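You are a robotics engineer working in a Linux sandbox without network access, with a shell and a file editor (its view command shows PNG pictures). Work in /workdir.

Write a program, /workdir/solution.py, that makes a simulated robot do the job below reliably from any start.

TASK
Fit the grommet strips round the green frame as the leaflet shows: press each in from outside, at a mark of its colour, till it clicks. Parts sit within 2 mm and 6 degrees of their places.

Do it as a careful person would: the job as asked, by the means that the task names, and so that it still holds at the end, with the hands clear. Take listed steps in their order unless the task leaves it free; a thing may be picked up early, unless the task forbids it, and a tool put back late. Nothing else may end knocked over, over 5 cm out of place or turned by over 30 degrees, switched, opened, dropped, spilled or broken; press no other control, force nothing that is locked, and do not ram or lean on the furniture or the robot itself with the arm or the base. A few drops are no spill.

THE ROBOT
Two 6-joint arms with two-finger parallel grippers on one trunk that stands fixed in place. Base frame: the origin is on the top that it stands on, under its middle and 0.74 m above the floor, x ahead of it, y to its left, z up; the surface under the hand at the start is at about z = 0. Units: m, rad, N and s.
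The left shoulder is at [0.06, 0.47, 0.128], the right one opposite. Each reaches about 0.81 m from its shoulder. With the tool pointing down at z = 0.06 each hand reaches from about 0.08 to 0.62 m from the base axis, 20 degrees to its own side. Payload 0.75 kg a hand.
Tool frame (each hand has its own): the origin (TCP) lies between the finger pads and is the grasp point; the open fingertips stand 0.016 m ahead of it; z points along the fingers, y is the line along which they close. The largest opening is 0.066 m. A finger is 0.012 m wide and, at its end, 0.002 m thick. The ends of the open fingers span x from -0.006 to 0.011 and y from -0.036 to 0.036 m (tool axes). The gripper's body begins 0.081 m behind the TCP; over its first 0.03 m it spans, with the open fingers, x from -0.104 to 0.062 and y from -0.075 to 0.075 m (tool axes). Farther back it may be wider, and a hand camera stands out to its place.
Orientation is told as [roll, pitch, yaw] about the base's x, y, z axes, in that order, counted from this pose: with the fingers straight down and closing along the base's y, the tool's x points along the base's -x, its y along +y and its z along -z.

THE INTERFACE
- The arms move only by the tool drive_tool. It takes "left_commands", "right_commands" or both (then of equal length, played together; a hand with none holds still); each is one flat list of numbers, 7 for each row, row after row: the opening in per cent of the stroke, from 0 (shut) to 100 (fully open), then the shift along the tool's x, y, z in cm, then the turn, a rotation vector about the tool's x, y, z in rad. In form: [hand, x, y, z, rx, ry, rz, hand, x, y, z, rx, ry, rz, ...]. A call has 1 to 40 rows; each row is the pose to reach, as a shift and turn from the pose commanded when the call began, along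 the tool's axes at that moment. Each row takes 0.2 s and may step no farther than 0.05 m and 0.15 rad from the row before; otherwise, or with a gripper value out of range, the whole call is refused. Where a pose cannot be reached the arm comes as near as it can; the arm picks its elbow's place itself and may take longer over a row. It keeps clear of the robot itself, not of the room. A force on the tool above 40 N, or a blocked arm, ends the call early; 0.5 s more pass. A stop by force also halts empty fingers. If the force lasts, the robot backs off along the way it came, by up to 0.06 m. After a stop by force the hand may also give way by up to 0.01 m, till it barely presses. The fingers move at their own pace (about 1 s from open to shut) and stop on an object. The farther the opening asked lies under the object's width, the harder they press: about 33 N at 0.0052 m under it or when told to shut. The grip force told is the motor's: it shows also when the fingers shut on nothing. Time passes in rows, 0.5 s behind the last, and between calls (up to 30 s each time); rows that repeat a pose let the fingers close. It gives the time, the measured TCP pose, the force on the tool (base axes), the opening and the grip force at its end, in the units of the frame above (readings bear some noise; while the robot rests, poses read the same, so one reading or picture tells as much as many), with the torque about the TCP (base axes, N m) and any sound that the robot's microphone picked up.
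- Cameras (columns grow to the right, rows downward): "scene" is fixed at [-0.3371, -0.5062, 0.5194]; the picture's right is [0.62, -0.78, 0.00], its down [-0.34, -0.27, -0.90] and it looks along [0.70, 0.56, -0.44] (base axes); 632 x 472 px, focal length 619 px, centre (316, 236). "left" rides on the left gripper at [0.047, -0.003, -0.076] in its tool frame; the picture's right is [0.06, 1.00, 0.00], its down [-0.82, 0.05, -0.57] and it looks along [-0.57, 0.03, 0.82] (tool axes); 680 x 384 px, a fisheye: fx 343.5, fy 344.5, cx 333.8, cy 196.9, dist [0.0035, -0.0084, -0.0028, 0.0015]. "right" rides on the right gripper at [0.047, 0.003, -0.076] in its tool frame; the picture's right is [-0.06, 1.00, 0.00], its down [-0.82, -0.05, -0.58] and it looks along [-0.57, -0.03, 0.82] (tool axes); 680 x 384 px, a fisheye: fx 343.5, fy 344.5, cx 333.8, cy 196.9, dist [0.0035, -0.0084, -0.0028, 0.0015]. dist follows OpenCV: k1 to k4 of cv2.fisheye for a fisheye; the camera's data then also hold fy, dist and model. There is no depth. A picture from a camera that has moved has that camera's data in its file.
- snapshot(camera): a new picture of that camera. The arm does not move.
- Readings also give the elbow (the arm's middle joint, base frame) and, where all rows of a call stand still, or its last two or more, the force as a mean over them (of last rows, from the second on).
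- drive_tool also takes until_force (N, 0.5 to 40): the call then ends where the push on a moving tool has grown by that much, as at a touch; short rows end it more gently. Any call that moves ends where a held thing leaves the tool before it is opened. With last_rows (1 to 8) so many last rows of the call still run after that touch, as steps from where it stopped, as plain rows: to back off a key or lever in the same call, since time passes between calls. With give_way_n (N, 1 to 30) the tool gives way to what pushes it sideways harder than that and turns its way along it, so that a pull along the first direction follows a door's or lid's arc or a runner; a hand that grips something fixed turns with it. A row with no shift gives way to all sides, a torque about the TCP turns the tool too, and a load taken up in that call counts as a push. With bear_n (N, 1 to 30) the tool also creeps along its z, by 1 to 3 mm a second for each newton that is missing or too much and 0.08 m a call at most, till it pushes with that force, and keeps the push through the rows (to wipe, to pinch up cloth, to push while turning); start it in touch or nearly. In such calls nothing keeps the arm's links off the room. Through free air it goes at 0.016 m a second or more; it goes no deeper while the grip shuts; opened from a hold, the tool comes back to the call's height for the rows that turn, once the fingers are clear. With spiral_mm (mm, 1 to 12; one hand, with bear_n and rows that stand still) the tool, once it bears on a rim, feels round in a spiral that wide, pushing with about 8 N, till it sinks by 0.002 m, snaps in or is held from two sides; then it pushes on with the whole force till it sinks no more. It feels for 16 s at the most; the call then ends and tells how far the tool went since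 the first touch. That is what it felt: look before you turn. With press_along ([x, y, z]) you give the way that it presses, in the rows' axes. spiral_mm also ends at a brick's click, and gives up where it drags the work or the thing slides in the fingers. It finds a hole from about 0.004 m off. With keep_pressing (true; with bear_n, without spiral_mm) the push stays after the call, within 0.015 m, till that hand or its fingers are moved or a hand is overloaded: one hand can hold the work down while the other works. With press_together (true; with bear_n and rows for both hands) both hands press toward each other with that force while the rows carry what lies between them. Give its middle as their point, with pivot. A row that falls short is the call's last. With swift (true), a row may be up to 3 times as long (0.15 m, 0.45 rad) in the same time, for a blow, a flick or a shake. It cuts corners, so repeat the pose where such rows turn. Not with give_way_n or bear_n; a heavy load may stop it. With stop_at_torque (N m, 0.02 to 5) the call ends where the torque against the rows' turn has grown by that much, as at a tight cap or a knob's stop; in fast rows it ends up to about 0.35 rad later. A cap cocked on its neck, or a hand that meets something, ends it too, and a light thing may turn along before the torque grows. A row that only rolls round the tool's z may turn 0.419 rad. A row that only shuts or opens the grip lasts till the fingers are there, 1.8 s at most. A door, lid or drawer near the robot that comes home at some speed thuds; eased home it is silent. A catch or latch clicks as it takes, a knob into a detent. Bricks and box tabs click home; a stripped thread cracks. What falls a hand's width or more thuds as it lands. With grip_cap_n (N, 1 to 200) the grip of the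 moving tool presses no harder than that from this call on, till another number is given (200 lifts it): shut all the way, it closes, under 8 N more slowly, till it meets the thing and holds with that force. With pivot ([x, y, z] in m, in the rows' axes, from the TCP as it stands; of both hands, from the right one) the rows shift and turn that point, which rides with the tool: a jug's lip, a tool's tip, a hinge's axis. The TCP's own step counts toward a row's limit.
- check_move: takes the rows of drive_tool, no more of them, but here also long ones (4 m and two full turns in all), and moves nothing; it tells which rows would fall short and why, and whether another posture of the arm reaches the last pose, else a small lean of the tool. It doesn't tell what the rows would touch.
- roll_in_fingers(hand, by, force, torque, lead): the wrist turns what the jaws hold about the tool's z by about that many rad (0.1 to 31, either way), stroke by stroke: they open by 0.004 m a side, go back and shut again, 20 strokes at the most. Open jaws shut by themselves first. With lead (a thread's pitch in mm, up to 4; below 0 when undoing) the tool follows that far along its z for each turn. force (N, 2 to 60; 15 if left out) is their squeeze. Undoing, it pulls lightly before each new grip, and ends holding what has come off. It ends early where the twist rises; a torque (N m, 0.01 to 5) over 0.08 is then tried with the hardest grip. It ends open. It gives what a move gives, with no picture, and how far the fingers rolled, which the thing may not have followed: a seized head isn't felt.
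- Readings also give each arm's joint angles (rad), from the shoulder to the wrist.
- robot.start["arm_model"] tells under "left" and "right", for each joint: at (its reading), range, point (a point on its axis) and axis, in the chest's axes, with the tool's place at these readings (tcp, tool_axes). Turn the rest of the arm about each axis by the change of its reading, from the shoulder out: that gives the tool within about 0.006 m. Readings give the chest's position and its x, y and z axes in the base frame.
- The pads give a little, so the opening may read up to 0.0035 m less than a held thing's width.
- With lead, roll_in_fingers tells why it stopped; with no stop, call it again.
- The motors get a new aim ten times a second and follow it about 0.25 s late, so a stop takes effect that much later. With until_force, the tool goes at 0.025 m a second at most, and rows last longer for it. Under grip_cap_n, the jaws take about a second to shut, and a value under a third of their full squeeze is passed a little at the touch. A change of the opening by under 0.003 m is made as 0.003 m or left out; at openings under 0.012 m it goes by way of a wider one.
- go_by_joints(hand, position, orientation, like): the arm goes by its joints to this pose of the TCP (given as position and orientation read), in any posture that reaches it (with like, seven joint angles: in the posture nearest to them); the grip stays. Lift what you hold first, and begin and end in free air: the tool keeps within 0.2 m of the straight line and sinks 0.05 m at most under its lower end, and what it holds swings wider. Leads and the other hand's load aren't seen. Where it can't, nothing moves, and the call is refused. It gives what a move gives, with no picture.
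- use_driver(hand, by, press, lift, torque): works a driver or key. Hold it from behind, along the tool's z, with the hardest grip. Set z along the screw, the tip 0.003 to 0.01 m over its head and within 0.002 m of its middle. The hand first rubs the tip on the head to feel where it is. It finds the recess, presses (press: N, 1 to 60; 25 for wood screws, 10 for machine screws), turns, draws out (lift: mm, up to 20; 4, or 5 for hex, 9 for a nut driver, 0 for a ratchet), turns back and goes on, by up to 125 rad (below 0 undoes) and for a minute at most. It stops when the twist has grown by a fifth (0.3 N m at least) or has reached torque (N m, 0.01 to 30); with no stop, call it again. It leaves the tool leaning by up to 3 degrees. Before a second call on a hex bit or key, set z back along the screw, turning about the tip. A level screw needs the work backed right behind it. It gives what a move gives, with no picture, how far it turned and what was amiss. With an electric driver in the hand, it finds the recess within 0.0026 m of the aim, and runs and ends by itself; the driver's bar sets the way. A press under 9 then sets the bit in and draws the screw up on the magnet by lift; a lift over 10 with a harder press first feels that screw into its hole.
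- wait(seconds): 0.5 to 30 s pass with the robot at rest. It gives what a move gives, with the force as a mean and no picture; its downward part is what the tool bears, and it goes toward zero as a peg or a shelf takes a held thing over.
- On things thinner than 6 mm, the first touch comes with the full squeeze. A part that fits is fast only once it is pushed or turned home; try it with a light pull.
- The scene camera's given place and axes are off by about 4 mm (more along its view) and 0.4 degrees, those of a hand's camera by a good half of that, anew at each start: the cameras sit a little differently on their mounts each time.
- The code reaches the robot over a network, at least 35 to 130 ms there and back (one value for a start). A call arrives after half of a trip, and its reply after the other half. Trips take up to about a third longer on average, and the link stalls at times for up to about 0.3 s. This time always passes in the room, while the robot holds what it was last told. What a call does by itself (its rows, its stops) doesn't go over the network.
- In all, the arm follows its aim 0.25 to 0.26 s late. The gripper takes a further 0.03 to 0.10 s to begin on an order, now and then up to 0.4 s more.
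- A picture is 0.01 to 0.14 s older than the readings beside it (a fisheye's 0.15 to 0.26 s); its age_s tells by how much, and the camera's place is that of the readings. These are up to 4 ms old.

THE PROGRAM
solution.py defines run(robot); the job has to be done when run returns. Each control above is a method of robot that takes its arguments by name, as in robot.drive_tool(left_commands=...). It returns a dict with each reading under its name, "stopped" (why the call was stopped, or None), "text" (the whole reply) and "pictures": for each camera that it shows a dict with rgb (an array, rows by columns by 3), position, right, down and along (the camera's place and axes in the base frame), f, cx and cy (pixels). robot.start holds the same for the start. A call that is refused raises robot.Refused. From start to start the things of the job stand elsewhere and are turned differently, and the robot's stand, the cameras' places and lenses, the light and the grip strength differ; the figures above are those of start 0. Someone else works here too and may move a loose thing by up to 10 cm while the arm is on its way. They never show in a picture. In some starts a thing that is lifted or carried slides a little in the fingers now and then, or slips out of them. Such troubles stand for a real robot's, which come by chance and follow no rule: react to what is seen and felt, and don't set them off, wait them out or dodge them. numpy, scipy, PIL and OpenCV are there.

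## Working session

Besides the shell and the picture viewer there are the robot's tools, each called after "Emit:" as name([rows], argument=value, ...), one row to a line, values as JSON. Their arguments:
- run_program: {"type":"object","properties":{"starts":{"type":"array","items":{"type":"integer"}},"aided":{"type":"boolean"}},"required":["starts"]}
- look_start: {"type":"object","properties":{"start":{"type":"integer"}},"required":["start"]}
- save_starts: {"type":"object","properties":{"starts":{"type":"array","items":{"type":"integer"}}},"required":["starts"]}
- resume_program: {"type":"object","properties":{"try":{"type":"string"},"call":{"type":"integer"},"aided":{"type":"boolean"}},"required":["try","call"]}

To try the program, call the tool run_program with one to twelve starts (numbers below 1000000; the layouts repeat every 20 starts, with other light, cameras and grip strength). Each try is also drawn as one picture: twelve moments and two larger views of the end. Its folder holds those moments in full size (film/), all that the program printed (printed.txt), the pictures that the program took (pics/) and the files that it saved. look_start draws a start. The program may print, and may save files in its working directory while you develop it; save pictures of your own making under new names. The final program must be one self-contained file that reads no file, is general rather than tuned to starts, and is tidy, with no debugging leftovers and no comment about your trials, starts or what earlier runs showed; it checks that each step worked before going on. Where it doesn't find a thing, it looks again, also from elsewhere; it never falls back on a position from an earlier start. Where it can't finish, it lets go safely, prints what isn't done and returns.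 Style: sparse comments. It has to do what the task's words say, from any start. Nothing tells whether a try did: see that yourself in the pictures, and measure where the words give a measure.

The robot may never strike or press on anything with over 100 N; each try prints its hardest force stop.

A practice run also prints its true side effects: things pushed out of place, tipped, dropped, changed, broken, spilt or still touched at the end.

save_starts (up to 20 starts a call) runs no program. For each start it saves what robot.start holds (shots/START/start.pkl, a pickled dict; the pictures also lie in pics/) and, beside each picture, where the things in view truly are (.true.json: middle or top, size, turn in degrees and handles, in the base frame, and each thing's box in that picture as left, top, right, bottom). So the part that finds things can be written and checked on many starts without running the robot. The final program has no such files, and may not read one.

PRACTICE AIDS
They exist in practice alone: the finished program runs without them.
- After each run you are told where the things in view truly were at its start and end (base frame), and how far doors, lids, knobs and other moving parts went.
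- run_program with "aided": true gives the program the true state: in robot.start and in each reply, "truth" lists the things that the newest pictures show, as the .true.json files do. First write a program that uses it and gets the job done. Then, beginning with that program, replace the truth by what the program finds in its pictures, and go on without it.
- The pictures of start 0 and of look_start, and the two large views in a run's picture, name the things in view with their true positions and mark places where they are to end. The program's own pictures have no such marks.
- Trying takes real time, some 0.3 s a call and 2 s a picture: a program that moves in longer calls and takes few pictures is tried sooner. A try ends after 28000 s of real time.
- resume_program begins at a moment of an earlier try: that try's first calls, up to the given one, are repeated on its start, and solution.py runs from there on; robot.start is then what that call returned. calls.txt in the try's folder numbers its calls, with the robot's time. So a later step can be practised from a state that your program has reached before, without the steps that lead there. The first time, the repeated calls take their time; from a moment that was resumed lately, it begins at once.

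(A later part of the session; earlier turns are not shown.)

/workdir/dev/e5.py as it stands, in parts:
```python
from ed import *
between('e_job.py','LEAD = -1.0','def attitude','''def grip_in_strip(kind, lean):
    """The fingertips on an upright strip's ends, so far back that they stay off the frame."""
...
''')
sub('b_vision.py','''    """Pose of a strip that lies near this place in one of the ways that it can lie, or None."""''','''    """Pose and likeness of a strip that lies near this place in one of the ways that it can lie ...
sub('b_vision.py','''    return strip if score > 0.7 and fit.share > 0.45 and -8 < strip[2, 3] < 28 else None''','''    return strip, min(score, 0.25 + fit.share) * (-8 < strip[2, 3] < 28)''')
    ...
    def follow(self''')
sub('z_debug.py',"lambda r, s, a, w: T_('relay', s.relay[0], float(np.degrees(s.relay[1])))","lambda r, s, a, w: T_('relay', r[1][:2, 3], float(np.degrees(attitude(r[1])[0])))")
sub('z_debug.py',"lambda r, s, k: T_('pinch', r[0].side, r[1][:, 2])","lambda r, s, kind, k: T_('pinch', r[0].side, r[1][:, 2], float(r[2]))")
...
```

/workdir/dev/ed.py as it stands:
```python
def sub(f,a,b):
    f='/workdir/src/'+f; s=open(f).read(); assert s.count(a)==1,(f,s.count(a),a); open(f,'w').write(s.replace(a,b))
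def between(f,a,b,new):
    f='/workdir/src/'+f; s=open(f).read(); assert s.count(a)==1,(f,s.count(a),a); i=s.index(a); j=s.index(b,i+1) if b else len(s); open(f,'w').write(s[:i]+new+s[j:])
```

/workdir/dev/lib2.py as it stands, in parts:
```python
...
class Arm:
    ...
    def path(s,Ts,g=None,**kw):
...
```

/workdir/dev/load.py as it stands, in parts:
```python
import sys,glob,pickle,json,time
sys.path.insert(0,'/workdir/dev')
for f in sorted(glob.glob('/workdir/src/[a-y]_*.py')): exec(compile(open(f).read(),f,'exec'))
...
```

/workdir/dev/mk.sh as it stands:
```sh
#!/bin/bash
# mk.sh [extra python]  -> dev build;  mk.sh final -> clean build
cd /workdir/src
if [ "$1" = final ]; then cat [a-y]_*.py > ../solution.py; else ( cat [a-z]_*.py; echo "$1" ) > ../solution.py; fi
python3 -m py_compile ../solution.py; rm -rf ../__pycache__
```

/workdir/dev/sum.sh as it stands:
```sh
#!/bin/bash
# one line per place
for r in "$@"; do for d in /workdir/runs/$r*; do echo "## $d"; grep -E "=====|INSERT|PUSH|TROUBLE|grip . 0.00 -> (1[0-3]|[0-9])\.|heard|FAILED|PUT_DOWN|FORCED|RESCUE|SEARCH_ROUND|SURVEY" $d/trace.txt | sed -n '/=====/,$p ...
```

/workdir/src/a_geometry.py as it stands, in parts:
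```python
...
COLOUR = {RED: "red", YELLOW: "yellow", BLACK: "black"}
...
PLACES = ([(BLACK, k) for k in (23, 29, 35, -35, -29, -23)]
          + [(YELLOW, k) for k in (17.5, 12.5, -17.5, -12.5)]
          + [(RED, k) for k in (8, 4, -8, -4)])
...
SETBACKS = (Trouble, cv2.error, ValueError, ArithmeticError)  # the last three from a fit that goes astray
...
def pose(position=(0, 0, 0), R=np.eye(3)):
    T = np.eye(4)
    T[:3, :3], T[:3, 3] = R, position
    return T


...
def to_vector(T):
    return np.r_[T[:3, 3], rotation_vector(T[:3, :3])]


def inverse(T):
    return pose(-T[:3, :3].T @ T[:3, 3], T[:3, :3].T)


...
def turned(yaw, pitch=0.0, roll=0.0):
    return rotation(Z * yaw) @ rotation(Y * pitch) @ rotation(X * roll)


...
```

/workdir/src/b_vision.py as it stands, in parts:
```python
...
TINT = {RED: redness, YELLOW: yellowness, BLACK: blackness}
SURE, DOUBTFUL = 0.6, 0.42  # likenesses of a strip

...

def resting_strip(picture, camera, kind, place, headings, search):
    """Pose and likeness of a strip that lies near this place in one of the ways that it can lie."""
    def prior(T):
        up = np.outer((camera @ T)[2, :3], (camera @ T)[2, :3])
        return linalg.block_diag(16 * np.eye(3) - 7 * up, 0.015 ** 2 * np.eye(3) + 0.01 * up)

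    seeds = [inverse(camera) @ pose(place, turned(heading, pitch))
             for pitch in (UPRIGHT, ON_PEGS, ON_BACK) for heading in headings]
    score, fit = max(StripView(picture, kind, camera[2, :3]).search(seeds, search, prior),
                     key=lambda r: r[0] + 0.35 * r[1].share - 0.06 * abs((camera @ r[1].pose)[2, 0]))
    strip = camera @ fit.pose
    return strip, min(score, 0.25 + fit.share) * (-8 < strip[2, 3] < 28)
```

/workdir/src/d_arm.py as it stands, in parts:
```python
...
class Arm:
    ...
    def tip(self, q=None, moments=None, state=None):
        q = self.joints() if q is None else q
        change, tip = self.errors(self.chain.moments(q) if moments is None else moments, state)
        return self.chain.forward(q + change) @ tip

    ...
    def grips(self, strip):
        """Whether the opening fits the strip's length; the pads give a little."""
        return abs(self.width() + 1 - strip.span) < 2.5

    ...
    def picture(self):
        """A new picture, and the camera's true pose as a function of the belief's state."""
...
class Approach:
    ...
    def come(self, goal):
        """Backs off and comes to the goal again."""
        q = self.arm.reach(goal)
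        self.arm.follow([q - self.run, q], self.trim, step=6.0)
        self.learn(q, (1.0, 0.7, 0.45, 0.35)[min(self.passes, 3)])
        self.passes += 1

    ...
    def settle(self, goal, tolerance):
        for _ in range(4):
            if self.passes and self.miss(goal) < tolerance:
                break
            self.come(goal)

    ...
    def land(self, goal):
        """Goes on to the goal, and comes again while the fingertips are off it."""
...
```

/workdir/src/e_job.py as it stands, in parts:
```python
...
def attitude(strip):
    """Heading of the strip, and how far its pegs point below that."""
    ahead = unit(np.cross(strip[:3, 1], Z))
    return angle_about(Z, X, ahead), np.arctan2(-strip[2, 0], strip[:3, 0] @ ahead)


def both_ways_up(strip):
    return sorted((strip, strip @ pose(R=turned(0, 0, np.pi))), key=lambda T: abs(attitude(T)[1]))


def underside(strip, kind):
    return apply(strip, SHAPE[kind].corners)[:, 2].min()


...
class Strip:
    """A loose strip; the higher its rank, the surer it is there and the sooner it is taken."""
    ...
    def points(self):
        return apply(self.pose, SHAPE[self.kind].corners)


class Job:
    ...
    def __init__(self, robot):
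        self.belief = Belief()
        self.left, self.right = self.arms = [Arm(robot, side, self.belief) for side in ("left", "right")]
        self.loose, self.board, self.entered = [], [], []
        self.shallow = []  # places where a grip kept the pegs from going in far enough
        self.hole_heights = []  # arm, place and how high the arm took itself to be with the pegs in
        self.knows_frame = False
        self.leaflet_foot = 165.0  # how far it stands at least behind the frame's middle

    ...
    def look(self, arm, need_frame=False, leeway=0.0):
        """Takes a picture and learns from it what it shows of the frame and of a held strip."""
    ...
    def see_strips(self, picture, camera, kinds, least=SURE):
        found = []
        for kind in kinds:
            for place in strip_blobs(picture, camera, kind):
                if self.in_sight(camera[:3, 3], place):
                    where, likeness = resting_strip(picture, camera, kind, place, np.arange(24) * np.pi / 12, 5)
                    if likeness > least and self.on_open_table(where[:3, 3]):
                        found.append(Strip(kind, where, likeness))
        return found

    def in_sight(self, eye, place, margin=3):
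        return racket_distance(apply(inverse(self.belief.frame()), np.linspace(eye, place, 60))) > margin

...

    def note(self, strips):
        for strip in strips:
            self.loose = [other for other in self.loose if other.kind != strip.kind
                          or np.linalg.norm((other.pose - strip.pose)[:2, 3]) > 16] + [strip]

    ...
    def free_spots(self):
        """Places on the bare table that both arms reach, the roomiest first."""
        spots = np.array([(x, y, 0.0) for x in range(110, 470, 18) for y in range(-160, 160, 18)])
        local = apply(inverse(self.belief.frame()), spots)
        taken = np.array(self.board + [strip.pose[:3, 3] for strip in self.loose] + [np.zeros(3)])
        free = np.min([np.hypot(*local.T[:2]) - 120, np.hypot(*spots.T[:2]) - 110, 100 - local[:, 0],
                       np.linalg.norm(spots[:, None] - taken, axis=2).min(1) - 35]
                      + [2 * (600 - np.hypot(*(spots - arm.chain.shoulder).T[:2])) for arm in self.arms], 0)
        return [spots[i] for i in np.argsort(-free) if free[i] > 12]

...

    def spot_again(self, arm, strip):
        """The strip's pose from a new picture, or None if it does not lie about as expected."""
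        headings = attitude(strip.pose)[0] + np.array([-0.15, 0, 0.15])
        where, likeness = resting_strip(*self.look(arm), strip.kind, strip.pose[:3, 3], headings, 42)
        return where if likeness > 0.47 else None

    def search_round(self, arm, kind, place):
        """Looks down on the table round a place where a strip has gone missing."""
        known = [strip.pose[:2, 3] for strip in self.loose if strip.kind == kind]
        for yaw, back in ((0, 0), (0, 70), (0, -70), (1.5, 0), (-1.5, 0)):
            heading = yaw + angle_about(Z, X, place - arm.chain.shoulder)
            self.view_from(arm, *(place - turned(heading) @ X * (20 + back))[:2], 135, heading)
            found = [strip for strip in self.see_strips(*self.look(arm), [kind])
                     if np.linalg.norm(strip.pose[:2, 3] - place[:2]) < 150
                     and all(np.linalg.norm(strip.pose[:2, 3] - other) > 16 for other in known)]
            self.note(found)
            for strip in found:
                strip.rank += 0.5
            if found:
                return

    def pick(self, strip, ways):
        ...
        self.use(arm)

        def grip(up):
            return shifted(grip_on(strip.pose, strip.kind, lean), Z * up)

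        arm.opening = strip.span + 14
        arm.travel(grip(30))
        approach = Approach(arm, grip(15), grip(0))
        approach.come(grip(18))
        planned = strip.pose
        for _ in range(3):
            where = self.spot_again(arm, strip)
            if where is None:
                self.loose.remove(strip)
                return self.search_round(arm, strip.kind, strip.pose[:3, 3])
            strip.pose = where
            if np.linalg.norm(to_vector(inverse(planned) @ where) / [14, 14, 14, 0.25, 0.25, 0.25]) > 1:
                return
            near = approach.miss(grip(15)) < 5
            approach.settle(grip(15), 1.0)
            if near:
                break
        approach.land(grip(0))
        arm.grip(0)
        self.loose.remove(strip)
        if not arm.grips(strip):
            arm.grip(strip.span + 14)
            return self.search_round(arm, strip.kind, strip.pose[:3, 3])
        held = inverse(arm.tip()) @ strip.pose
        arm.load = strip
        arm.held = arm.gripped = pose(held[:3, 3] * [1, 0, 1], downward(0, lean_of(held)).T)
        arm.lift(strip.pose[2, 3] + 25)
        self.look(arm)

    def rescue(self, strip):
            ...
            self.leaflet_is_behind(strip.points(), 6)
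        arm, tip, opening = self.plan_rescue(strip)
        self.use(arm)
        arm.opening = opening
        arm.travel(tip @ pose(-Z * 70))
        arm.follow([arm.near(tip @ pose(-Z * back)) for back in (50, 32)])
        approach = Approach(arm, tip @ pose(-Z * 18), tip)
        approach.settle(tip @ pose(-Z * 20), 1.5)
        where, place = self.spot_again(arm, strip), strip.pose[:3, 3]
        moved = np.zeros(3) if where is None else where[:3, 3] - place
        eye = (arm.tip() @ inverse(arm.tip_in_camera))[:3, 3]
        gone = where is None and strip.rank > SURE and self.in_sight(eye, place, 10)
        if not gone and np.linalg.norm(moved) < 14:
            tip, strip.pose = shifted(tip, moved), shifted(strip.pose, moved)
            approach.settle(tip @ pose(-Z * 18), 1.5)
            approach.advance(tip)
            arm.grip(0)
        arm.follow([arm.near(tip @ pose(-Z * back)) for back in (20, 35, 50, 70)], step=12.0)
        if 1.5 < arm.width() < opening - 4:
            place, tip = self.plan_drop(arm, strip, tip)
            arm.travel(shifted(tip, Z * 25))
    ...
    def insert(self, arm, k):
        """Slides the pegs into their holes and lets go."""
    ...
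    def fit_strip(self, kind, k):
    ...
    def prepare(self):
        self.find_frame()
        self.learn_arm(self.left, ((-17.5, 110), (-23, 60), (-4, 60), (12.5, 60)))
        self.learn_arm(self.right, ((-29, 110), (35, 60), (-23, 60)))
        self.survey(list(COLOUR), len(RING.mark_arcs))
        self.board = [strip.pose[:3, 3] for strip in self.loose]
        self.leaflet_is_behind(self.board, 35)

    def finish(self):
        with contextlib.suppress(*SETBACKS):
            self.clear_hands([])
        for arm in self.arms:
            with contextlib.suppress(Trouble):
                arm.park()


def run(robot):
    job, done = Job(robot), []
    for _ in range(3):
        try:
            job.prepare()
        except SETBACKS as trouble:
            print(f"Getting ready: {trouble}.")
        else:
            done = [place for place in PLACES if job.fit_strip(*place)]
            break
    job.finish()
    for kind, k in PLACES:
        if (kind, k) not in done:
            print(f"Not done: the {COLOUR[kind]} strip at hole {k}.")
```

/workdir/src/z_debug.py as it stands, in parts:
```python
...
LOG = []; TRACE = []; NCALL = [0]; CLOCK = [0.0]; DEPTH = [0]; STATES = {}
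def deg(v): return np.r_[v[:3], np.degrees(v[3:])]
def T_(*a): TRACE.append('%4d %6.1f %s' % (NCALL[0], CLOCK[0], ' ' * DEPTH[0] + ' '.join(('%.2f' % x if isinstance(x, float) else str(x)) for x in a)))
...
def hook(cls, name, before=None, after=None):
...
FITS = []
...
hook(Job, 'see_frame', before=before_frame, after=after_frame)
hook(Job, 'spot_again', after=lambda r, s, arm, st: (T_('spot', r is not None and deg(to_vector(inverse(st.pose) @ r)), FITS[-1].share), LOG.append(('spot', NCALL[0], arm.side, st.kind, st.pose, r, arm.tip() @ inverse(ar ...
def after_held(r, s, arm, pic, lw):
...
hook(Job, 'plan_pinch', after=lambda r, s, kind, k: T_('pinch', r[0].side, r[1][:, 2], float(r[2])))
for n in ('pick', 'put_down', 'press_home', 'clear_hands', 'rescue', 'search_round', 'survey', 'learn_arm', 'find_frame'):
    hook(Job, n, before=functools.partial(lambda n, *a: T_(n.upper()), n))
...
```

```bash
cd /workdir; cat > /tmp/e3.py <<'E'
import sys; sys.path.insert(0,'/workdir/dev')
from ed import *
sub('b_vision.py','SURE, DOUBTFUL = 0.6, 0.42  # likenesses of a strip','CLEAR, SURE, FAINT, DOUBTFUL = 0.72, 0.6, 0.47, 0.42  # likenesses of a strip')
sub('b_vision.py','def resting_strip(picture, camera, kind, place, headings, search):','def resting_strip(picture, camera, kind, place, heading, search):')
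sub('b_vision.py','''    seeds = [inverse(camera) @ pose(place, turned(heading, pitch))
             for pitch in (UPRIGHT, ON_PEGS, ON_BACK) for heading in headings]''','''    seeds = [inverse(camera) @ pose(place, turned(heading + turn, pitch))
             for pitch in (UPRIGHT, ON_PEGS, ON_BACK) for turn in np.arange(24) * np.pi / 12]''')
sub('e_job.py','''                if self.in_sight(camera[:3, 3], place):
                    where, likeness = resting_strip(picture, camera, kind, place, np.arange(24) * np.pi / 12, 5)
''','''                if self.in_sight(camera[:3, 3], place) and self.misses_at(place) < 4:
                    where, likeness = resting_strip(picture, camera, kind, place, 0.0, 5)
''')
sub('e_job.py','''    def note(self, strips):''','''    def misses_at(self, place):
        return sum(np.linalg.norm((place - miss)[:2]) < 12 for miss in self.misses)

    def note(self, strips):''')
sub('e_job.py','''        self.shallow = []  #''','''        self.misses = []  # spots where a strip was not seen from close by, or not caught
        self.shallow = []  #''')
sub('e_job.py','np.array(self.board + [strip.pose','np.array(self.board + self.misses + [strip.pose')
between('e_job.py','    def spot_again(self, arm, strip):','    def search_round(','''    def spot_again(self, arm, strip):
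        """The strip's pose and likeness in a new picture."""
        return resting_strip(*self.look(arm), strip.kind, strip.pose[:3, 3], attitude(strip.pose)[0], 42)

    def close_look(self, strip, approach, grip):
        """The strip's pose, or None; where the hand's shadow leaves it in doubt, it is viewed from higher up."""
        sightings = [strip.pose]
        for up in (18, 45, 75):
            approach.come(grip(up))
            where, likeness = self.spot_again(approach.arm, strip)
            if likeness > (FAINT if any(alike(seen, where, 6) for seen in sightings) else CLEAR):
                return where
            sightings.append(where)
        return None

    def missed(self, arm, strip):
        self.loose.remove(strip)
        self.misses.append(strip.pose[:3, 3])
        self.search_round(arm, strip.kind, strip.pose[:3, 3])

''')
between('e_job.py','''        approach.come(grip(18))
        planned = strip.pose''','''        held = inverse(arm.tip()) @ strip.pose''','''        planned = strip.pose
        for _ in range(2):
            where = self.close_look(strip, approach, grip)
            if where is None:
                if self.misses_at(strip.pose[:3, 3]):  # it has been found on this spot once more from afar
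                    break
                return self.missed(arm, strip)
            strip.pose = where
            if not alike(planned, where, 14):
                return
            if np.linalg.norm((arm.tip() - grip(0))[:2, 3]) < 5:
                break
        approach.settle(grip(15), 1.0)
        approach.land(grip(0))
        arm.grip(0)
        if not arm.grips(strip):
            arm.grip(strip.span + 14)
            return self.missed(arm, strip)
        self.loose.remove(strip)
''')
between('e_job.py','''        where, place = self.spot_again(arm, strip), strip.pose[:3, 3]''','''        if not gone and np''','''        (where, likeness), place = self.spot_again(arm, strip), strip.pose[:3, 3]
        moved = (Strip(strip.kind, where, likeness).points() - strip.points()).mean(0) * (likeness > FAINT)
        eye = (arm.tip() @ inverse(arm.tip_in_camera))[:3, 3]
        gone = likeness <= FAINT and strip.rank > SURE and self.in_sight(eye, place, 10)
''')
sub('e_job.py','''def underside(strip, kind):''','''def alike(a, b, mm):
    return np.linalg.norm(to_vector(inverse(a) @ b) / [mm, mm, mm, 0.25, 0.25, 0.25]) < 1


def underside(strip, kind):''')
between('e_job.py','def run(robot):',None,'''def run(robot):
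    job, to_do = Job(robot), PLACES
    for _ in range(3):
        try:
            job.prepare()
        except SETBACKS as trouble:
            print(f"Getting ready: {trouble}.")
        else:
            for _ in range(2):
                to_do = [place for place in to_do if not job.fit_strip(*place)]
            break
    job.finish()
    for kind, k in to_do:
        print(f"Not done: the {COLOUR[kind]} strip at hole {k}.")
''')
sub('z_debug.py','''hook(Job, 'spot_again', after=lambda r, s, arm, st: (T_('spot', r is not None and deg(to_vector(inverse(st.pose) @ r)), FITS[-1].share), LOG.append(('spot', NCALL[0], arm.side, st.kind, st.pose, r, ''','''hook(Job, 'spot_again', after=lambda r, s, arm, st: (T_('spot', deg(to_vector(inverse(st.pose) @ r[0])), float(r[1])), LOG.append(('spot', NCALL[0], arm.side, st.kind, st.pose, r[0], ''')
sub('z_debug.py',"for n in ('pick', 'put_down',","for n in ('pick', 'missed', 'put_down',")
E
python3 /tmp/e3.py; grep -n "resting_strip" src/*.py; sed -n '/def pick/,/def plan_drop/p' src/e_job.py; W=330 dev/sum.sh 049_start186 049_start160 049_start169 049_start177 | grep -v '^$'
```

```text
src/b_vision.py:388:def resting_strip(picture, camera, kind, place, heading, search):
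src/e_job.py:253:                    where, likeness = resting_strip(picture, camera, kind, place, 0.0, 5)
src/e_job.py:405:        return resting_strip(*self.look(arm), strip.kind, strip.pose[:3, 3], attitude(strip.pose)[0], 42)
    def pick(self, strip, ways):
        """Takes the strip by its ends, unless it turns out to lie otherwise than planned."""
        plan = self.plan_grip(strip, ways) if strip.rank > SURE else None
        if plan is None:
            return self.rescue(strip)
        arm, strip.pose, lean = plan
        self.use(arm)

        def grip(up):
            return shifted(grip_on(strip.pose, strip.kind, lean), Z * up)

        arm.opening = strip.span + 14
        arm.travel(grip(30))
        approach = Approach(arm, grip(15), grip(0))
        planned = strip.pose
        for _ in range(2):
            where = self.close_look(strip, approach, grip)
            if where is None:
                if self.misses_at(strip.pose[:3, 3]):  # it has been found on this spot once more from afar
                    break
                return self.missed(arm, strip)
            strip.pose = where
            if not alike(planned, where, 14):
                return
            if np.linalg.norm((arm.tip() - grip(0))[:2, 3]) < 5:
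                break
        approach.settle(grip(15), 1.0)
        approach.land(grip(0))
        arm.grip(0)
        if not arm.grips(strip):
            arm.grip(strip.span + 14)
            return self.missed(arm, strip)
        self.loose.remove(strip)
        held = inverse(arm.tip()) @ strip.pose
        arm.load = strip
        arm.held = arm.gripped = pose(held[:3, 3] * [1, 0, 1], downward(0, lean_of(held)).T)
        arm.lift(strip.pose[2, 3] + 25)
        self.look(arm)

    def rescue(self, strip):
        """Takes a strip that lies awkwardly anyhow, and moves it to the bare table."""
        self.loose.remove(strip)
        if strip.rank > 1:
            self.leaflet_is_behind(strip.points(), 6)
        arm, tip, opening = self.plan_rescue(strip)
        self.use(arm)
        arm.opening = opening
        arm.travel(tip @ pose(-Z * 70))
        arm.follow([arm.near(tip @ pose(-Z * back)) for back in (50, 32)])
        approach = Approach(arm, tip @ pose(-Z * 18), tip)
        approach.settle(tip @ pose(-Z * 20), 1.5)
        (where, likeness), place = self.spot_again(arm, strip), strip.pose[:3, 3]
        moved = (Strip(strip.kind, where, likeness).points() - strip.points()).mean(0) * (likeness > FAINT)
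        eye = (arm.tip() @ inverse(arm.tip_in_camera))[:3, 3]
        gone = likeness <= FAINT and strip.rank > SURE and self.in_sight(eye, place, 10)
        if not gone and np.linalg.norm(moved) < 14:
            tip, strip.pose = shifted(tip, moved), shifted(strip.pose, moved)
            approach.settle(tip @ pose(-Z * 18), 1.5)
            approach.advance(tip)
            arm.grip(0)
        arm.follow([arm.near(tip @ pose(-Z * back)) for back in (20, 35, 50, 70)], step=12.0)
        if 1.5 < arm.width() < opening - 4:
            place, tip = self.plan_drop(arm, strip, tip)
            arm.travel(shifted(tip, Z * 25))
            approach = Approach(arm, shifted(tip, Z * 12), tip)
            approach.come(shifted(tip, Z * 16))
            approach.advance(tip)
        arm.grip(opening)
        self.search_round(arm, strip.kind, place)

    def plan_drop(self, arm, strip, grip):
## /workdir/runs/049_start186
22 52 black 23 v l P1.81 @0.44 *snap w12.50
72 161 black 29 r P1.21 *snap w12.50
104 235 black 35 r P11.02 Pinf P3.13 *snap w12.50
157 339 black -35 r P2.40 *snap w12.50
187 403 black -29 r P1.73 [the pegs do not go far enough in with th] v r P1.63 *snap w12.50
247 523 black -23 r P1.56 *snap w12.50
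278 589 yellow 17.50 v l P3.02 @0.29 *snap w11.60
325 697 yellow 12.50 v l P9.03 @-0.05 P9.67 @-0.05 P9.03 @-0.05 P2.48 @-0.05 *snap w11.60
398 852 yellow -17.50 r P2.58 *snap w11.60
434 929 yellow -12.50 v v l P2.17 *snap w11.60
500 1076 red 8 v l P3.12 *snap w11.20
552 1197 red 4 v l P2.94 *snap w11.20
602 1313 red -8 v l P3.04 *snap w11.20
652 1420 red -4 v l P2.70 *snap w11.20
## /workdir/runs/049_start160
24 56 black 23 v v v l P3.05 @0.29 *snap w12.40
104 232 black 29 v v l P2.77 @0.30 *snap w12.40
174 394 black 35 r P1.64 *snap w12.40
212 484 black -35 r P1.63 *snap w12.60
242 540 black -29 r P1.74 *snap w12.40
277 608 black -23 r P10.29 P2.03 *snap w12.40
317 698 yellow 17.50 v l P10.36 @0.09 P8.61 @0.09 P9.77 @0.09 P2.76 @0.09 *snap w11.50
392 850 yellow 12.50 v v l Pinf P10.86 P11.10 P10.24 P10.35 P2.67 w12.60 *snap w11.70
508 1087 yellow -17.50 v l P8.36 P2.28 *snap w11.70
568 1212 yellow -12.50 v l P2.08 @-0.12 *snap w11.50
619 1322 red 8 v l P2.83 *snap w11.30
673 1444 red 4 v l P10.03 P2.75 *snap w11.50
728 1564 red -8 v l P1.73 *snap w11.50
777 1667 red -4 v l P2.57 *snap w11.30
## /workdir/runs/049_start169
24 55 black 23 v SR RESCUE w12.50 SR v v l P10.12 @0.30 P2.12 @0.30 *snap w12.50
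138 329 black 29 v l P3.59 @0.30 [the pegs do not go far enough in with th] v l P3.21 @0.30 *snap w12.70
216 492 black 35 r Pinf P9.33 P9.50 P9.82 P9.31 P1.41 *snap w12.50
282 618 black -35 r P1.65 *snap w12.50
313 686 black -29 r P2.09 *snap w12.50
344 748 black -23 r P2.33 *snap w12.50
375 817 yellow 17.50 v v v l P3.16 @0.17 *snap w11.70
457 1013 yellow 12.50 v l P11.24 P10.56 P11.37 P2.67 *snap w11.70
522 1147 yellow -17.50 v l P2.74 *snap w11.70
569 1246 yellow -12.50 v l P2.75 *snap w11.70
617 1349 red 8 v l P11.00 P3.37 *snap w11.20
682 1488 red 4 v l P2.58 *snap w11.20
728 1592 red -8 v l P2.14 *snap w11.20
775 1689 red -4 v l P1.92 *snap w11.20
## /workdir/runs/049_start177
24 56 black 23 v l P1.53 @0.24 P1.82 @0.24 *snap w12.50
78 182 black 29 v v l P1.47 @0.31 *snap w12.40
144 348 black 35 r P7.56 P1.09 *snap w12.40
187 438 black -35 r P1.31 *snap w12.40
217 496 black -29 r P1.45 *snap w12.40
254 578 black -23 r P1.52 *snap w12.40
283 644 yellow 17.50 v l P2.08 @0.07 *snap w11.50
331 764 yellow 12.50 v v l P1.96 *snap w11.50
397 918 yellow -17.50 v l P1.71 *snap w11.50
444 1028 yellow -12.50 v v l P1.85 *snap w11.40
509 1177 red 8 v l P1.72 *snap w11.20
559 1296 red 4 v l P2.25 *snap w11.00
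608 1410 red -8 v l P1.79 *snap w11.30
657 1523 red -4 v l P2.41 *snap w11.00
```

```bash
cd /workdir; cat > /tmp/e4.py <<'E'
import sys; sys.path.insert(0,'/workdir/dev')
from ed import *
sub('e_job.py','''        return resting_strip(*self.look(arm), strip.kind, strip.pose[:3, 3], attitude(strip.pose)[0], 42)
''','''        where, likeness = resting_strip(*self.look(arm), strip.kind, strip.pose[:3, 3], attitude(strip.pose)[0], 42)
        return max(both_ways_up(where), key=lambda T: (T * strip.pose)[:3, :3].sum()), likeness
''')
E
python3 /tmp/e4.py; dev/mk.sh "PLACES = [PLACES[i] for i in (0,1,6,7)]"; tail -1 solution.py; grep -n "MISSED\|SEARCH_ROUND" -B3 -A6 runs/049_start169/trace.txt | grep -v "come\|frame [lr]\|travel" | head -50 | cut -c1-150
```

```text
PLACES = [PLACES[i] for i in (0,1,6,7)]
53-  42  101.8    spot False 0.00
54:  42  101.8    SEARCH_ROUND
56-  45  110.9     strips 1 b[232  -6   7] 117/0:0.83
57-  45  110.9   PICK
58-  45  110.9    plan_grip b[232  -6   7] 117/0:1.33 None
59-  45  110.9    RESCUE
60-  45  110.9     plan_rescue b[232  -6   7] 117/0:1.33 left [ 0.27  0.11 -0.96] 29.84
--
71-  57  145.3      advance [-0.67 -1.63  2.01] F [ 2.  -1.4  3.5]
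72-  58  147.1     grip l 29.84 -> 29.60
73:  58  147.1     SEARCH_ROUND
75-  60  151.5      strips 1 b[180 -50   6] -36/0:0.87
76-  60  151.5   PICK
77-  60  151.5    plan_grip b[180 -50   6] -36/0:1.37 ('right', -0.15)
```

Emit:
run_program(starts=[184,169,186,46,126,165,171,172])

```text
start 184: the program ran to its end; ended at 703 s after 317 calls; force stops 0; side effects: none; picture: runs/050_start184/film.png
truly, at the start (base frame, m): frame jig middle [0.34, 0.259, 0.049], turned -90.0 degrees; short grommet strip middle [0.258, -0.363, 0.013], turned -90.0 degrees; short grommet strip middle [0.258, -0.301, 0.013], turned -90.0 degrees; medium grommet strip middle [0.316, -0.363, 0.013], turned -90.0 degrees; medium grommet strip middle [0.316, -0.301, 0.013], turned -90.0 degrees; long grommet strip middle [0.373, -0.352, 0.013], turned -90.0 degrees; long grommet strip middle [0.373, -0.27, 0.013], turned -90.0 degrees; long grommet strip middle [0.373, -0.188, 0.013], turned -90.0 degrees; long grommet strip middle [0.418, -0.352, 0.013], turned -90.0 degrees; long grommet strip middle [0.418, -0.27, 0.013], turned -90.0 degrees; long grommet strip middle [0.418, -0.188, 0.013], turned -90.0 degrees; medium grommet strip middle [0.316, -0.239, 0.013], turned -90.0 degrees; medium grommet strip middle [0.316, -0.177, 0.013], turned -90.0 degrees; short grommet strip middle [0.258, -0.239, 0.013], turned -90.0 degrees; short grommet strip middle [0.258, -0.177, 0.013], turned -90.0 degrees; grommet strip board middle [0.325, -0.27, 0.006], turned -90.0 degrees
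truly, at the end (base frame, m): frame jig middle [0.34, 0.259, 0.049], turned -90.0 degrees; short grommet strip middle [0.258, -0.363, 0.013], turned -90.0 degrees; short grommet strip middle [0.258, -0.301, 0.013], turned -90.0 degrees; medium grommet strip middle [0.316, -0.363, 0.013], turned -90.0 degrees; medium grommet strip middle [0.316, -0.301, 0.013], turned -90.0 degrees; long grommet strip middle [0.441, 0.01, 0.085], turned 76.0 degrees; long grommet strip middle [0.373, -0.27, 0.013], turned -90.0 degrees; long grommet strip middle [0.416, -0.04, 0.085], turned 48.0 degrees; long grommet strip middle [0.418, -0.352, 0.013], turned -90.0 degrees; long grommet strip middle [0.418, -0.27, 0.013], turned -90.0 degrees; long grommet strip middle [0.418, -0.188, 0.013], turned -90.0 degrees; medium grommet strip middle [0.434, 0.107, 0.085], turned 115.0 degrees; medium grommet strip middle [0.445, 0.062, 0.085], turned 95.0 degrees; short grommet strip middle [0.258, -0.239, 0.013], turned -90.0 degrees; short grommet strip middle [0.258, -0.177, 0.013], turned -90.0 degrees; grommet strip board middle [0.325, -0.27, 0.006], turned -90.0 degrees
The black strip for hole 29: the strip has slid in the fingers.
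The black strip for hole 29: the strip has slid in the fingers.
calls 317 sim 702.8 real 311 cpu 20 done 4 troubles 2

start 169: the program ran to its end; ended at 885 s after 431 calls; force stops 0; side effects: none; picture: runs/050_start169/film.png
truly, at the start (base frame, m): frame jig middle [0.34, 0.309, 0.049], turned -90.0 degrees; short grommet strip middle [0.258, -0.313, 0.013], turned -90.0 degrees; short grommet strip middle [0.258, -0.251, 0.013], turned -90.0 degrees; medium grommet strip middle [0.316, -0.313, 0.013], turned -90.0 degrees; medium grommet strip middle [0.316, -0.251, 0.013], turned -90.0 degrees; long grommet strip middle [0.373, -0.302, 0.013], turned -90.0 degrees; long grommet strip middle [0.373, -0.22, 0.013], turned -90.0 degrees; long grommet strip middle [0.373, -0.138, 0.013], turned -90.0 degrees; long grommet strip middle [0.418, -0.302, 0.013], turned -90.0 degrees; long grommet strip middle [0.418, -0.22, 0.013], turned -90.0 degrees; long grommet strip middle [0.418, -0.138, 0.013], turned -90.0 degrees; medium grommet strip middle [0.316, -0.189, 0.013], turned -90.0 degrees; medium grommet strip middle [0.316, -0.127, 0.013], turned -90.0 degrees; short grommet strip middle [0.258, -0.189, 0.013], turned -90.0 degrees; short grommet strip middle [0.258, -0.127, 0.013], turned -90.0 degrees; grommet strip board middle [0.325, -0.22, 0.006], turned -90.0 degrees
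truly, at the end (base frame, m): frame jig middle [0.34, 0.309, 0.049], turned -90.0 degrees; short grommet strip middle [0.258, -0.314, 0.013], turned -90.0 degrees; short grommet strip middle [0.258, -0.252, 0.013], turned -90.0 degrees; medium grommet strip middle [0.316, -0.314, 0.013], turned -90.0 degrees; medium grommet strip middle [0.316, -0.252, 0.013], turned -90.0 degrees; long grommet strip middle [0.415, 0.01, 0.085], turned 48.0 degrees; long grommet strip middle [0.441, 0.06, 0.085], turned 76.0 degrees; long grommet strip middle [0.373, -0.139, 0.013], turned -90.0 degrees; long grommet strip middle [0.418, -0.303, 0.013], turned -90.0 degrees; long grommet strip middle [0.418, -0.221, 0.013], turned -90.0 degrees; long grommet strip middle [0.418, -0.139, 0.013], turned -90.0 degrees; medium grommet strip middle [0.445, 0.112, 0.085], turned 95.0 degrees; medium grommet strip middle [0.434, 0.157, 0.085], turned 115.0 degrees; short grommet strip middle [0.258, -0.19, 0.013], turned -90.0 degrees; short grommet strip middle [0.258, -0.128, 0.013], turned -90.0 degrees; grommet strip board middle [0.325, -0.221, 0.006], turned -90.0 degrees
The yellow strip for hole 17.5: the pegs did not find their holes.
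calls 431 sim 885.3 real 399 cpu 25 done 4 troubles 1

start 186: the program ran to its end; ended at 568 s after 252 calls; force stops 0; side effects: none; picture: runs/050_start186/film.png
truly, at the start (base frame, m): frame jig middle [0.36, 0.246, 0.049], turned -95.0 degrees; short grommet strip middle [0.255, -0.364, 0.013], turned -89.0 degrees; short grommet strip middle [0.254, -0.302, 0.013], turned -89.0 degrees; medium grommet strip middle [0.313, -0.363, 0.013], turned -89.0 degrees; medium grommet strip middle [0.312, -0.301, 0.013], turned -89.0 degrees; long grommet strip middle [0.37, -0.351, 0.013], turned -89.0 degrees; long grommet strip middle [0.369, -0.269, 0.013], turned -89.0 degrees; long grommet strip middle [0.367, -0.187, 0.013], turned -89.0 degrees; long grommet strip middle [0.415, -0.35, 0.013], turned -89.0 degrees; long grommet strip middle [0.414, -0.268, 0.013], turned -89.0 degrees; long grommet strip middle [0.412, -0.186, 0.013], turned -89.0 degrees; medium grommet strip middle [0.311, -0.239, 0.013], turned -89.0 degrees; medium grommet strip middle [0.31, -0.177, 0.013], turned -89.0 degrees; short grommet strip middle [0.253, -0.24, 0.013], turned -89.0 degrees; short grommet strip middle [0.252, -0.178, 0.013], turned -89.0 degrees; grommet strip board middle [0.321, -0.27, 0.006], turned -89.0 degrees
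truly, at the end (base frame, m): frame jig middle [0.36, 0.246, 0.049], turned -95.0 degrees; short grommet strip middle [0.257, -0.359, 0.013], turned -87.0 degrees; short grommet strip middle [0.254, -0.297, 0.013], turned -87.0 degrees; medium grommet strip middle [0.315, -0.357, 0.013], turned -87.0 degrees; medium grommet strip middle [0.313, -0.295, 0.013], turned -87.0 degrees; long grommet strip middle [0.441, -0.01, 0.085], turned 71.0 degrees; long grommet strip middle [0.368, -0.261, 0.013], turned -87.0 degrees; long grommet strip middle [0.365, -0.179, 0.013], turned -87.0 degrees; long grommet strip middle [0.411, -0.057, 0.085], turned 44.0 degrees; long grommet strip middle [0.413, -0.259, 0.013], turned -87.0 degrees; long grommet strip middle [0.41, -0.177, 0.013], turned -87.0 degrees; medium grommet strip middle [0.449, 0.041, 0.085], turned 90.0 degrees; medium grommet strip middle [0.441, 0.088, 0.085], turned 110.0 degrees; short grommet strip middle [0.252, -0.235, 0.013], turned -87.0 degrees; short grommet strip middle [0.249, -0.173, 0.013], turned -87.0 degrees; grommet strip board middle [0.32, -0.263, 0.006], turned -87.0 degrees
calls 252 sim 567.6 real 250 cpu 18 done 4 troubles 0

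start 46: the program ran to its end; ended at 509 s after 222 calls; force stops 0; side effects: none; picture: runs/050_start46/film.png
truly, at the start (base frame, m): frame jig middle [0.36, 0.246, 0.049], turned -95.0 degrees; short grommet strip middle [0.255, -0.364, 0.013], turned -89.0 degrees; short grommet strip middle [0.254, -0.302, 0.013], turned -89.0 degrees; medium grommet strip middle [0.313, -0.363, 0.013], turned -89.0 degrees; medium grommet strip middle [0.312, -0.301, 0.013], turned -89.0 degrees; long grommet strip middle [0.37, -0.351, 0.013], turned -89.0 degrees; long grommet strip middle [0.369, -0.269, 0.013], turned -89.0 degrees; long grommet strip middle [0.367, -0.187, 0.013], turned -89.0 degrees; long grommet strip middle [0.415, -0.35, 0.013], turned -89.0 degrees; long grommet strip middle [0.414, -0.268, 0.013], turned -89.0 degrees; long grommet strip middle [0.412, -0.186, 0.013], turned -89.0 degrees; medium grommet strip middle [0.311, -0.239, 0.013], turned -89.0 degrees; medium grommet strip middle [0.31, -0.177, 0.013], turned -89.0 degrees; short grommet strip middle [0.253, -0.24, 0.013], turned -89.0 degrees; short grommet strip middle [0.252, -0.178, 0.013], turned -89.0 degrees; grommet strip board middle [0.321, -0.27, 0.006], turned -89.0 degrees
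truly, at the end (base frame, m): frame jig middle [0.36, 0.246, 0.049], turned -95.0 degrees; short grommet strip middle [0.255, -0.364, 0.013], turned -89.0 degrees; short grommet strip middle [0.254, -0.302, 0.013], turned -89.0 degrees; medium grommet strip middle [0.313, -0.363, 0.013], turned -89.0 degrees; medium grommet strip middle [0.441, 0.088, 0.085], turned 110.0 degrees; long grommet strip middle [0.441, -0.01, 0.085], turned 71.0 degrees; long grommet strip middle [0.369, -0.269, 0.013], turned -89.0 degrees; long grommet strip middle [0.411, -0.057, 0.085], turned 43.0 degrees; long grommet strip middle [0.415, -0.35, 0.013], turned -89.0 degrees; long grommet strip middle [0.414, -0.268, 0.013], turned -89.0 degrees; long grommet strip middle [0.412, -0.186, 0.013], turned -89.0 degrees; medium grommet strip middle [0.311, -0.239, 0.013], turned -89.0 degrees; medium grommet strip middle [0.449, 0.041, 0.085], turned 90.0 degrees; short grommet strip middle [0.253, -0.24, 0.013], turned -89.0 degrees; short grommet strip middle [0.252, -0.178, 0.013], turned -89.0 degrees; grommet strip board middle [0.321, -0.27, 0.006], turned -89.0 degrees
calls 222 sim 508.6 real 224 cpu 17 done 4 troubles 0

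start 126: the program ran to its end; ended at 533 s after 232 calls; force stops 0; side effects: none; picture: runs/050_start126/film.png
truly, at the start (base frame, m): frame jig middle [0.36, 0.247, 0.049], turned -95.0 degrees; short grommet strip middle [0.255, -0.364, 0.013], turned -89.0 degrees; short grommet strip middle [0.254, -0.302, 0.013], turned -89.0 degrees; medium grommet strip middle [0.313, -0.363, 0.013], turned -89.0 degrees; medium grommet strip middle [0.312, -0.301, 0.013], turned -89.0 degrees; long grommet strip middle [0.37, -0.35, 0.013], turned -89.0 degrees; long grommet strip middle [0.369, -0.268, 0.013], turned -89.0 degrees; long grommet strip middle [0.367, -0.187, 0.013], turned -89.0 degrees; long grommet strip middle [0.415, -0.35, 0.013], turned -89.0 degrees; long grommet strip middle [0.414, -0.268, 0.013], turned -89.0 degrees; long grommet strip middle [0.412, -0.186, 0.013], turned -89.0 degrees; medium grommet strip middle [0.311, -0.239, 0.013], turned -89.0 degrees; medium grommet strip middle [0.31, -0.177, 0.013], turned -89.0 degrees; short grommet strip middle [0.253, -0.24, 0.013], turned -89.0 degrees; short grommet strip middle [0.252, -0.178, 0.013], turned -89.0 degrees; grommet strip board middle [0.321, -0.269, 0.006], turned -89.0 degrees
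truly, at the end (base frame, m): frame jig middle [0.36, 0.247, 0.049], turned -95.0 degrees; short grommet strip middle [0.255, -0.364, 0.013], turned -89.0 degrees; short grommet strip middle [0.254, -0.302, 0.013], turned -89.0 degrees; medium grommet strip middle [0.313, -0.363, 0.013], turned -89.0 degrees; medium grommet strip middle [0.312, -0.301, 0.013], turned -89.0 degrees; long grommet strip middle [0.441, -0.01, 0.085], turned 71.0 degrees; long grommet strip middle [0.411, -0.057, 0.085], turned 44.0 degrees; long grommet strip middle [0.367, -0.186, 0.013], turned -89.0 degrees; long grommet strip middle [0.415, -0.35, 0.013], turned -89.0 degrees; long grommet strip middle [0.414, -0.268, 0.013], turned -89.0 degrees; long grommet strip middle [0.412, -0.186, 0.013], turned -89.0 degrees; medium grommet strip middle [0.441, 0.088, 0.085], turned 110.0 degrees; medium grommet strip middle [0.449, 0.042, 0.085], turned 90.0 degrees; short grommet strip middle [0.253, -0.24, 0.013], turned -89.0 degrees; short grommet strip middle [0.252, -0.178, 0.013], turned -89.0 degrees; grommet strip board middle [0.321, -0.269, 0.006], turned -89.0 degrees
calls 232 sim 533.4 real 235 cpu 17 done 4 troubles 0

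start 165: the program ran to its end; ended at 460 s after 202 calls; force stops 0; side effects: none; picture: runs/050_start165/film.png
truly, at the start (base frame, m): frame jig middle [0.34, 0.259, 0.049], turned -90.0 degrees; short grommet strip middle [0.258, -0.363, 0.013], turned -90.0 degrees; short grommet strip middle [0.258, -0.301, 0.013], turned -90.0 degrees; medium grommet strip middle [0.316, -0.363, 0.013], turned -90.0 degrees; medium grommet strip middle [0.316, -0.301, 0.013], turned -90.0 degrees; long grommet strip middle [0.373, -0.352, 0.013], turned -90.0 degrees; long grommet strip middle [0.373, -0.27, 0.013], turned -90.0 degrees; long grommet strip middle [0.373, -0.188, 0.013], turned -90.0 degrees; long grommet strip middle [0.418, -0.352, 0.013], turned -90.0 degrees; long grommet strip middle [0.418, -0.27, 0.013], turned -90.0 degrees; long grommet strip middle [0.418, -0.188, 0.013], turned -90.0 degrees; medium grommet strip middle [0.316, -0.239, 0.013], turned -90.0 degrees; medium grommet strip middle [0.316, -0.177, 0.013], turned -90.0 degrees; short grommet strip middle [0.258, -0.239, 0.013], turned -90.0 degrees; short grommet strip middle [0.258, -0.177, 0.013], turned -90.0 degrees; grommet strip board middle [0.325, -0.27, 0.006], turned -90.0 degrees
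truly, at the end (base frame, m): frame jig middle [0.34, 0.259, 0.049], turned -90.0 degrees; short grommet strip middle [0.258, -0.364, 0.013], turned -90.0 degrees; short grommet strip middle [0.258, -0.302, 0.013], turned -90.0 degrees; medium grommet strip middle [0.316, -0.364, 0.013], turned -90.0 degrees; medium grommet strip middle [0.434, 0.107, 0.085], turned 115.0 degrees; long grommet strip middle [0.441, 0.01, 0.085], turned 76.0 degrees; long grommet strip middle [0.373, -0.271, 0.013], turned -90.0 degrees; long grommet strip middle [0.416, -0.04, 0.085], turned 48.0 degrees; long grommet strip middle [0.418, -0.353, 0.013], turned -90.0 degrees; long grommet strip middle [0.418, -0.271, 0.013], turned -90.0 degrees; long grommet strip middle [0.418, -0.189, 0.013], turned -90.0 degrees; medium grommet strip middle [0.316, -0.24, 0.013], turned -90.0 degrees; medium grommet strip middle [0.445, 0.062, 0.085], turned 95.0 degrees; short grommet strip middle [0.258, -0.24, 0.013], turned -90.0 degrees; short grommet strip middle [0.258, -0.178, 0.013], turned -90.0 degrees; grommet strip board middle [0.325, -0.271, 0.006], turned -90.0 degrees
calls 202 sim 459.6 real 201 cpu 16 done 4 troubles 0

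start 171: the program ran to its end; ended at 716 s after 335 calls; force stops 0; side effects: none; picture: runs/050_start171/film.png
truly, at the start (base frame, m): frame jig middle [0.34, 0.259, 0.049], turned -90.0 degrees; short grommet strip middle [0.255, -0.363, 0.013], turned -92.0 degrees; short grommet strip middle [0.258, -0.301, 0.013], turned -92.0 degrees; medium grommet strip middle [0.313, -0.366, 0.013], turned -92.0 degrees; medium grommet strip middle [0.316, -0.304, 0.013], turned -92.0 degrees; long grommet strip middle [0.371, -0.357, 0.013], turned -92.0 degrees; long grommet strip middle [0.374, -0.275, 0.013], turned -92.0 degrees; long grommet strip middle [0.378, -0.193, 0.013], turned -92.0 degrees; long grommet strip middle [0.416, -0.359, 0.013], turned -92.0 degrees; long grommet strip middle [0.419, -0.277, 0.013], turned -92.0 degrees; long grommet strip middle [0.423, -0.195, 0.013], turned -92.0 degrees; medium grommet strip middle [0.318, -0.242, 0.013], turned -92.0 degrees; medium grommet strip middle [0.321, -0.18, 0.013], turned -92.0 degrees; short grommet strip middle [0.26, -0.239, 0.013], turned -92.0 degrees; short grommet strip middle [0.263, -0.177, 0.013], turned -92.0 degrees; grommet strip board middle [0.326, -0.273, 0.006], turned -92.0 degrees
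truly, at the end (base frame, m): frame jig middle [0.34, 0.259, 0.049], turned -90.0 degrees; short grommet strip middle [0.255, -0.363, 0.013], turned -92.0 degrees; short grommet strip middle [0.258, -0.301, 0.013], turned -92.0 degrees; medium grommet strip middle [0.313, -0.366, 0.013], turned -92.0 degrees; medium grommet strip middle [0.316, -0.304, 0.013], turned -92.0 degrees; long grommet strip middle [0.416, -0.04, 0.085], turned 48.0 degrees; long grommet strip middle [0.374, -0.275, 0.013], turned -92.0 degrees; long grommet strip middle [0.378, -0.193, 0.013], turned -92.0 degrees; long grommet strip middle [0.441, 0.01, 0.085], turned 76.0 degrees; long grommet strip middle [0.419, -0.277, 0.013], turned -92.0 degrees; long grommet strip middle [0.423, -0.195, 0.013], turned -92.0 degrees; medium grommet strip middle [0.445, 0.062, 0.085], turned 95.0 degrees; medium grommet strip middle [0.434, 0.107, 0.085], turned 115.0 degrees; short grommet strip middle [0.26, -0.239, 0.013], turned -92.0 degrees; short grommet strip middle [0.263, -0.177, 0.013], turned -92.0 degrees; grommet strip board middle [0.326, -0.273, 0.006], turned -92.0 degrees
The yellow strip for hole 17.5: the strip could not be taken in a good grip.
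calls 335 sim 715.7 real 318 cpu 20 done 4 troubles 1

start 172: the program ran to its end; ended at 522 s after 222 calls; force stops 0; side effects: none; picture: runs/050_start172/film.png
truly, at the start (base frame, m): frame jig middle [0.29, 0.309, 0.049], turned -90.0 degrees; short grommet strip middle [0.208, -0.313, 0.013], turned -90.0 degrees; short grommet strip middle [0.208, -0.251, 0.013], turned -90.0 degrees; medium grommet strip middle [0.266, -0.313, 0.013], turned -90.0 degrees; medium grommet strip middle [0.266, -0.251, 0.013], turned -90.0 degrees; long grommet strip middle [0.323, -0.302, 0.013], turned -90.0 degrees; long grommet strip middle [0.323, -0.22, 0.013], turned -90.0 degrees; long grommet strip middle [0.323, -0.138, 0.013], turned -90.0 degrees; long grommet strip middle [0.368, -0.302, 0.013], turned -90.0 degrees; long grommet strip middle [0.368, -0.22, 0.013], turned -90.0 degrees; long grommet strip middle [0.368, -0.138, 0.013], turned -90.0 degrees; medium grommet strip middle [0.266, -0.189, 0.013], turned -90.0 degrees; medium grommet strip middle [0.266, -0.127, 0.013], turned -90.0 degrees; short grommet strip middle [0.208, -0.189, 0.013], turned -90.0 degrees; short grommet strip middle [0.208, -0.127, 0.013], turned -90.0 degrees; grommet leaflet middle [0.554, 0.02, 0.133], turned -89.0 degrees
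truly, at the end (base frame, m): frame jig middle [0.29, 0.309, 0.049], turned -90.0 degrees; short grommet strip middle [0.208, -0.313, 0.013], turned -90.0 degrees; short grommet strip middle [0.208, -0.251, 0.013], turned -90.0 degrees; medium grommet strip middle [0.266, -0.313, 0.013], turned -90.0 degrees; medium grommet strip middle [0.384, 0.157, 0.085], turned 115.0 degrees; long grommet strip middle [0.323, -0.302, 0.013], turned -90.0 degrees; long grommet strip middle [0.391, 0.06, 0.085], turned 76.0 degrees; long grommet strip middle [0.368, -0.302, 0.013], turned -90.0 degrees; long grommet strip middle [0.368, -0.22, 0.013], turned -90.0 degrees; long grommet strip middle [0.368, -0.138, 0.013], turned -90.0 degrees; medium grommet strip middle [0.266, -0.189, 0.013], turned -90.0 degrees; medium grommet strip middle [0.395, 0.112, 0.085], turned 95.0 degrees; short grommet strip middle [0.208, -0.189, 0.013], turned -90.0 degrees; short grommet strip middle [0.208, -0.127, 0.013], turned -90.0 degrees; grommet strip board middle [0.275, -0.22, 0.006], turned -90.0 degrees; grommet leaflet middle [0.554, 0.02, 0.133], turned -89.0 degrees
calls 222 sim 521.9 real 228 cpu 16 done 4 troubles 0
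```

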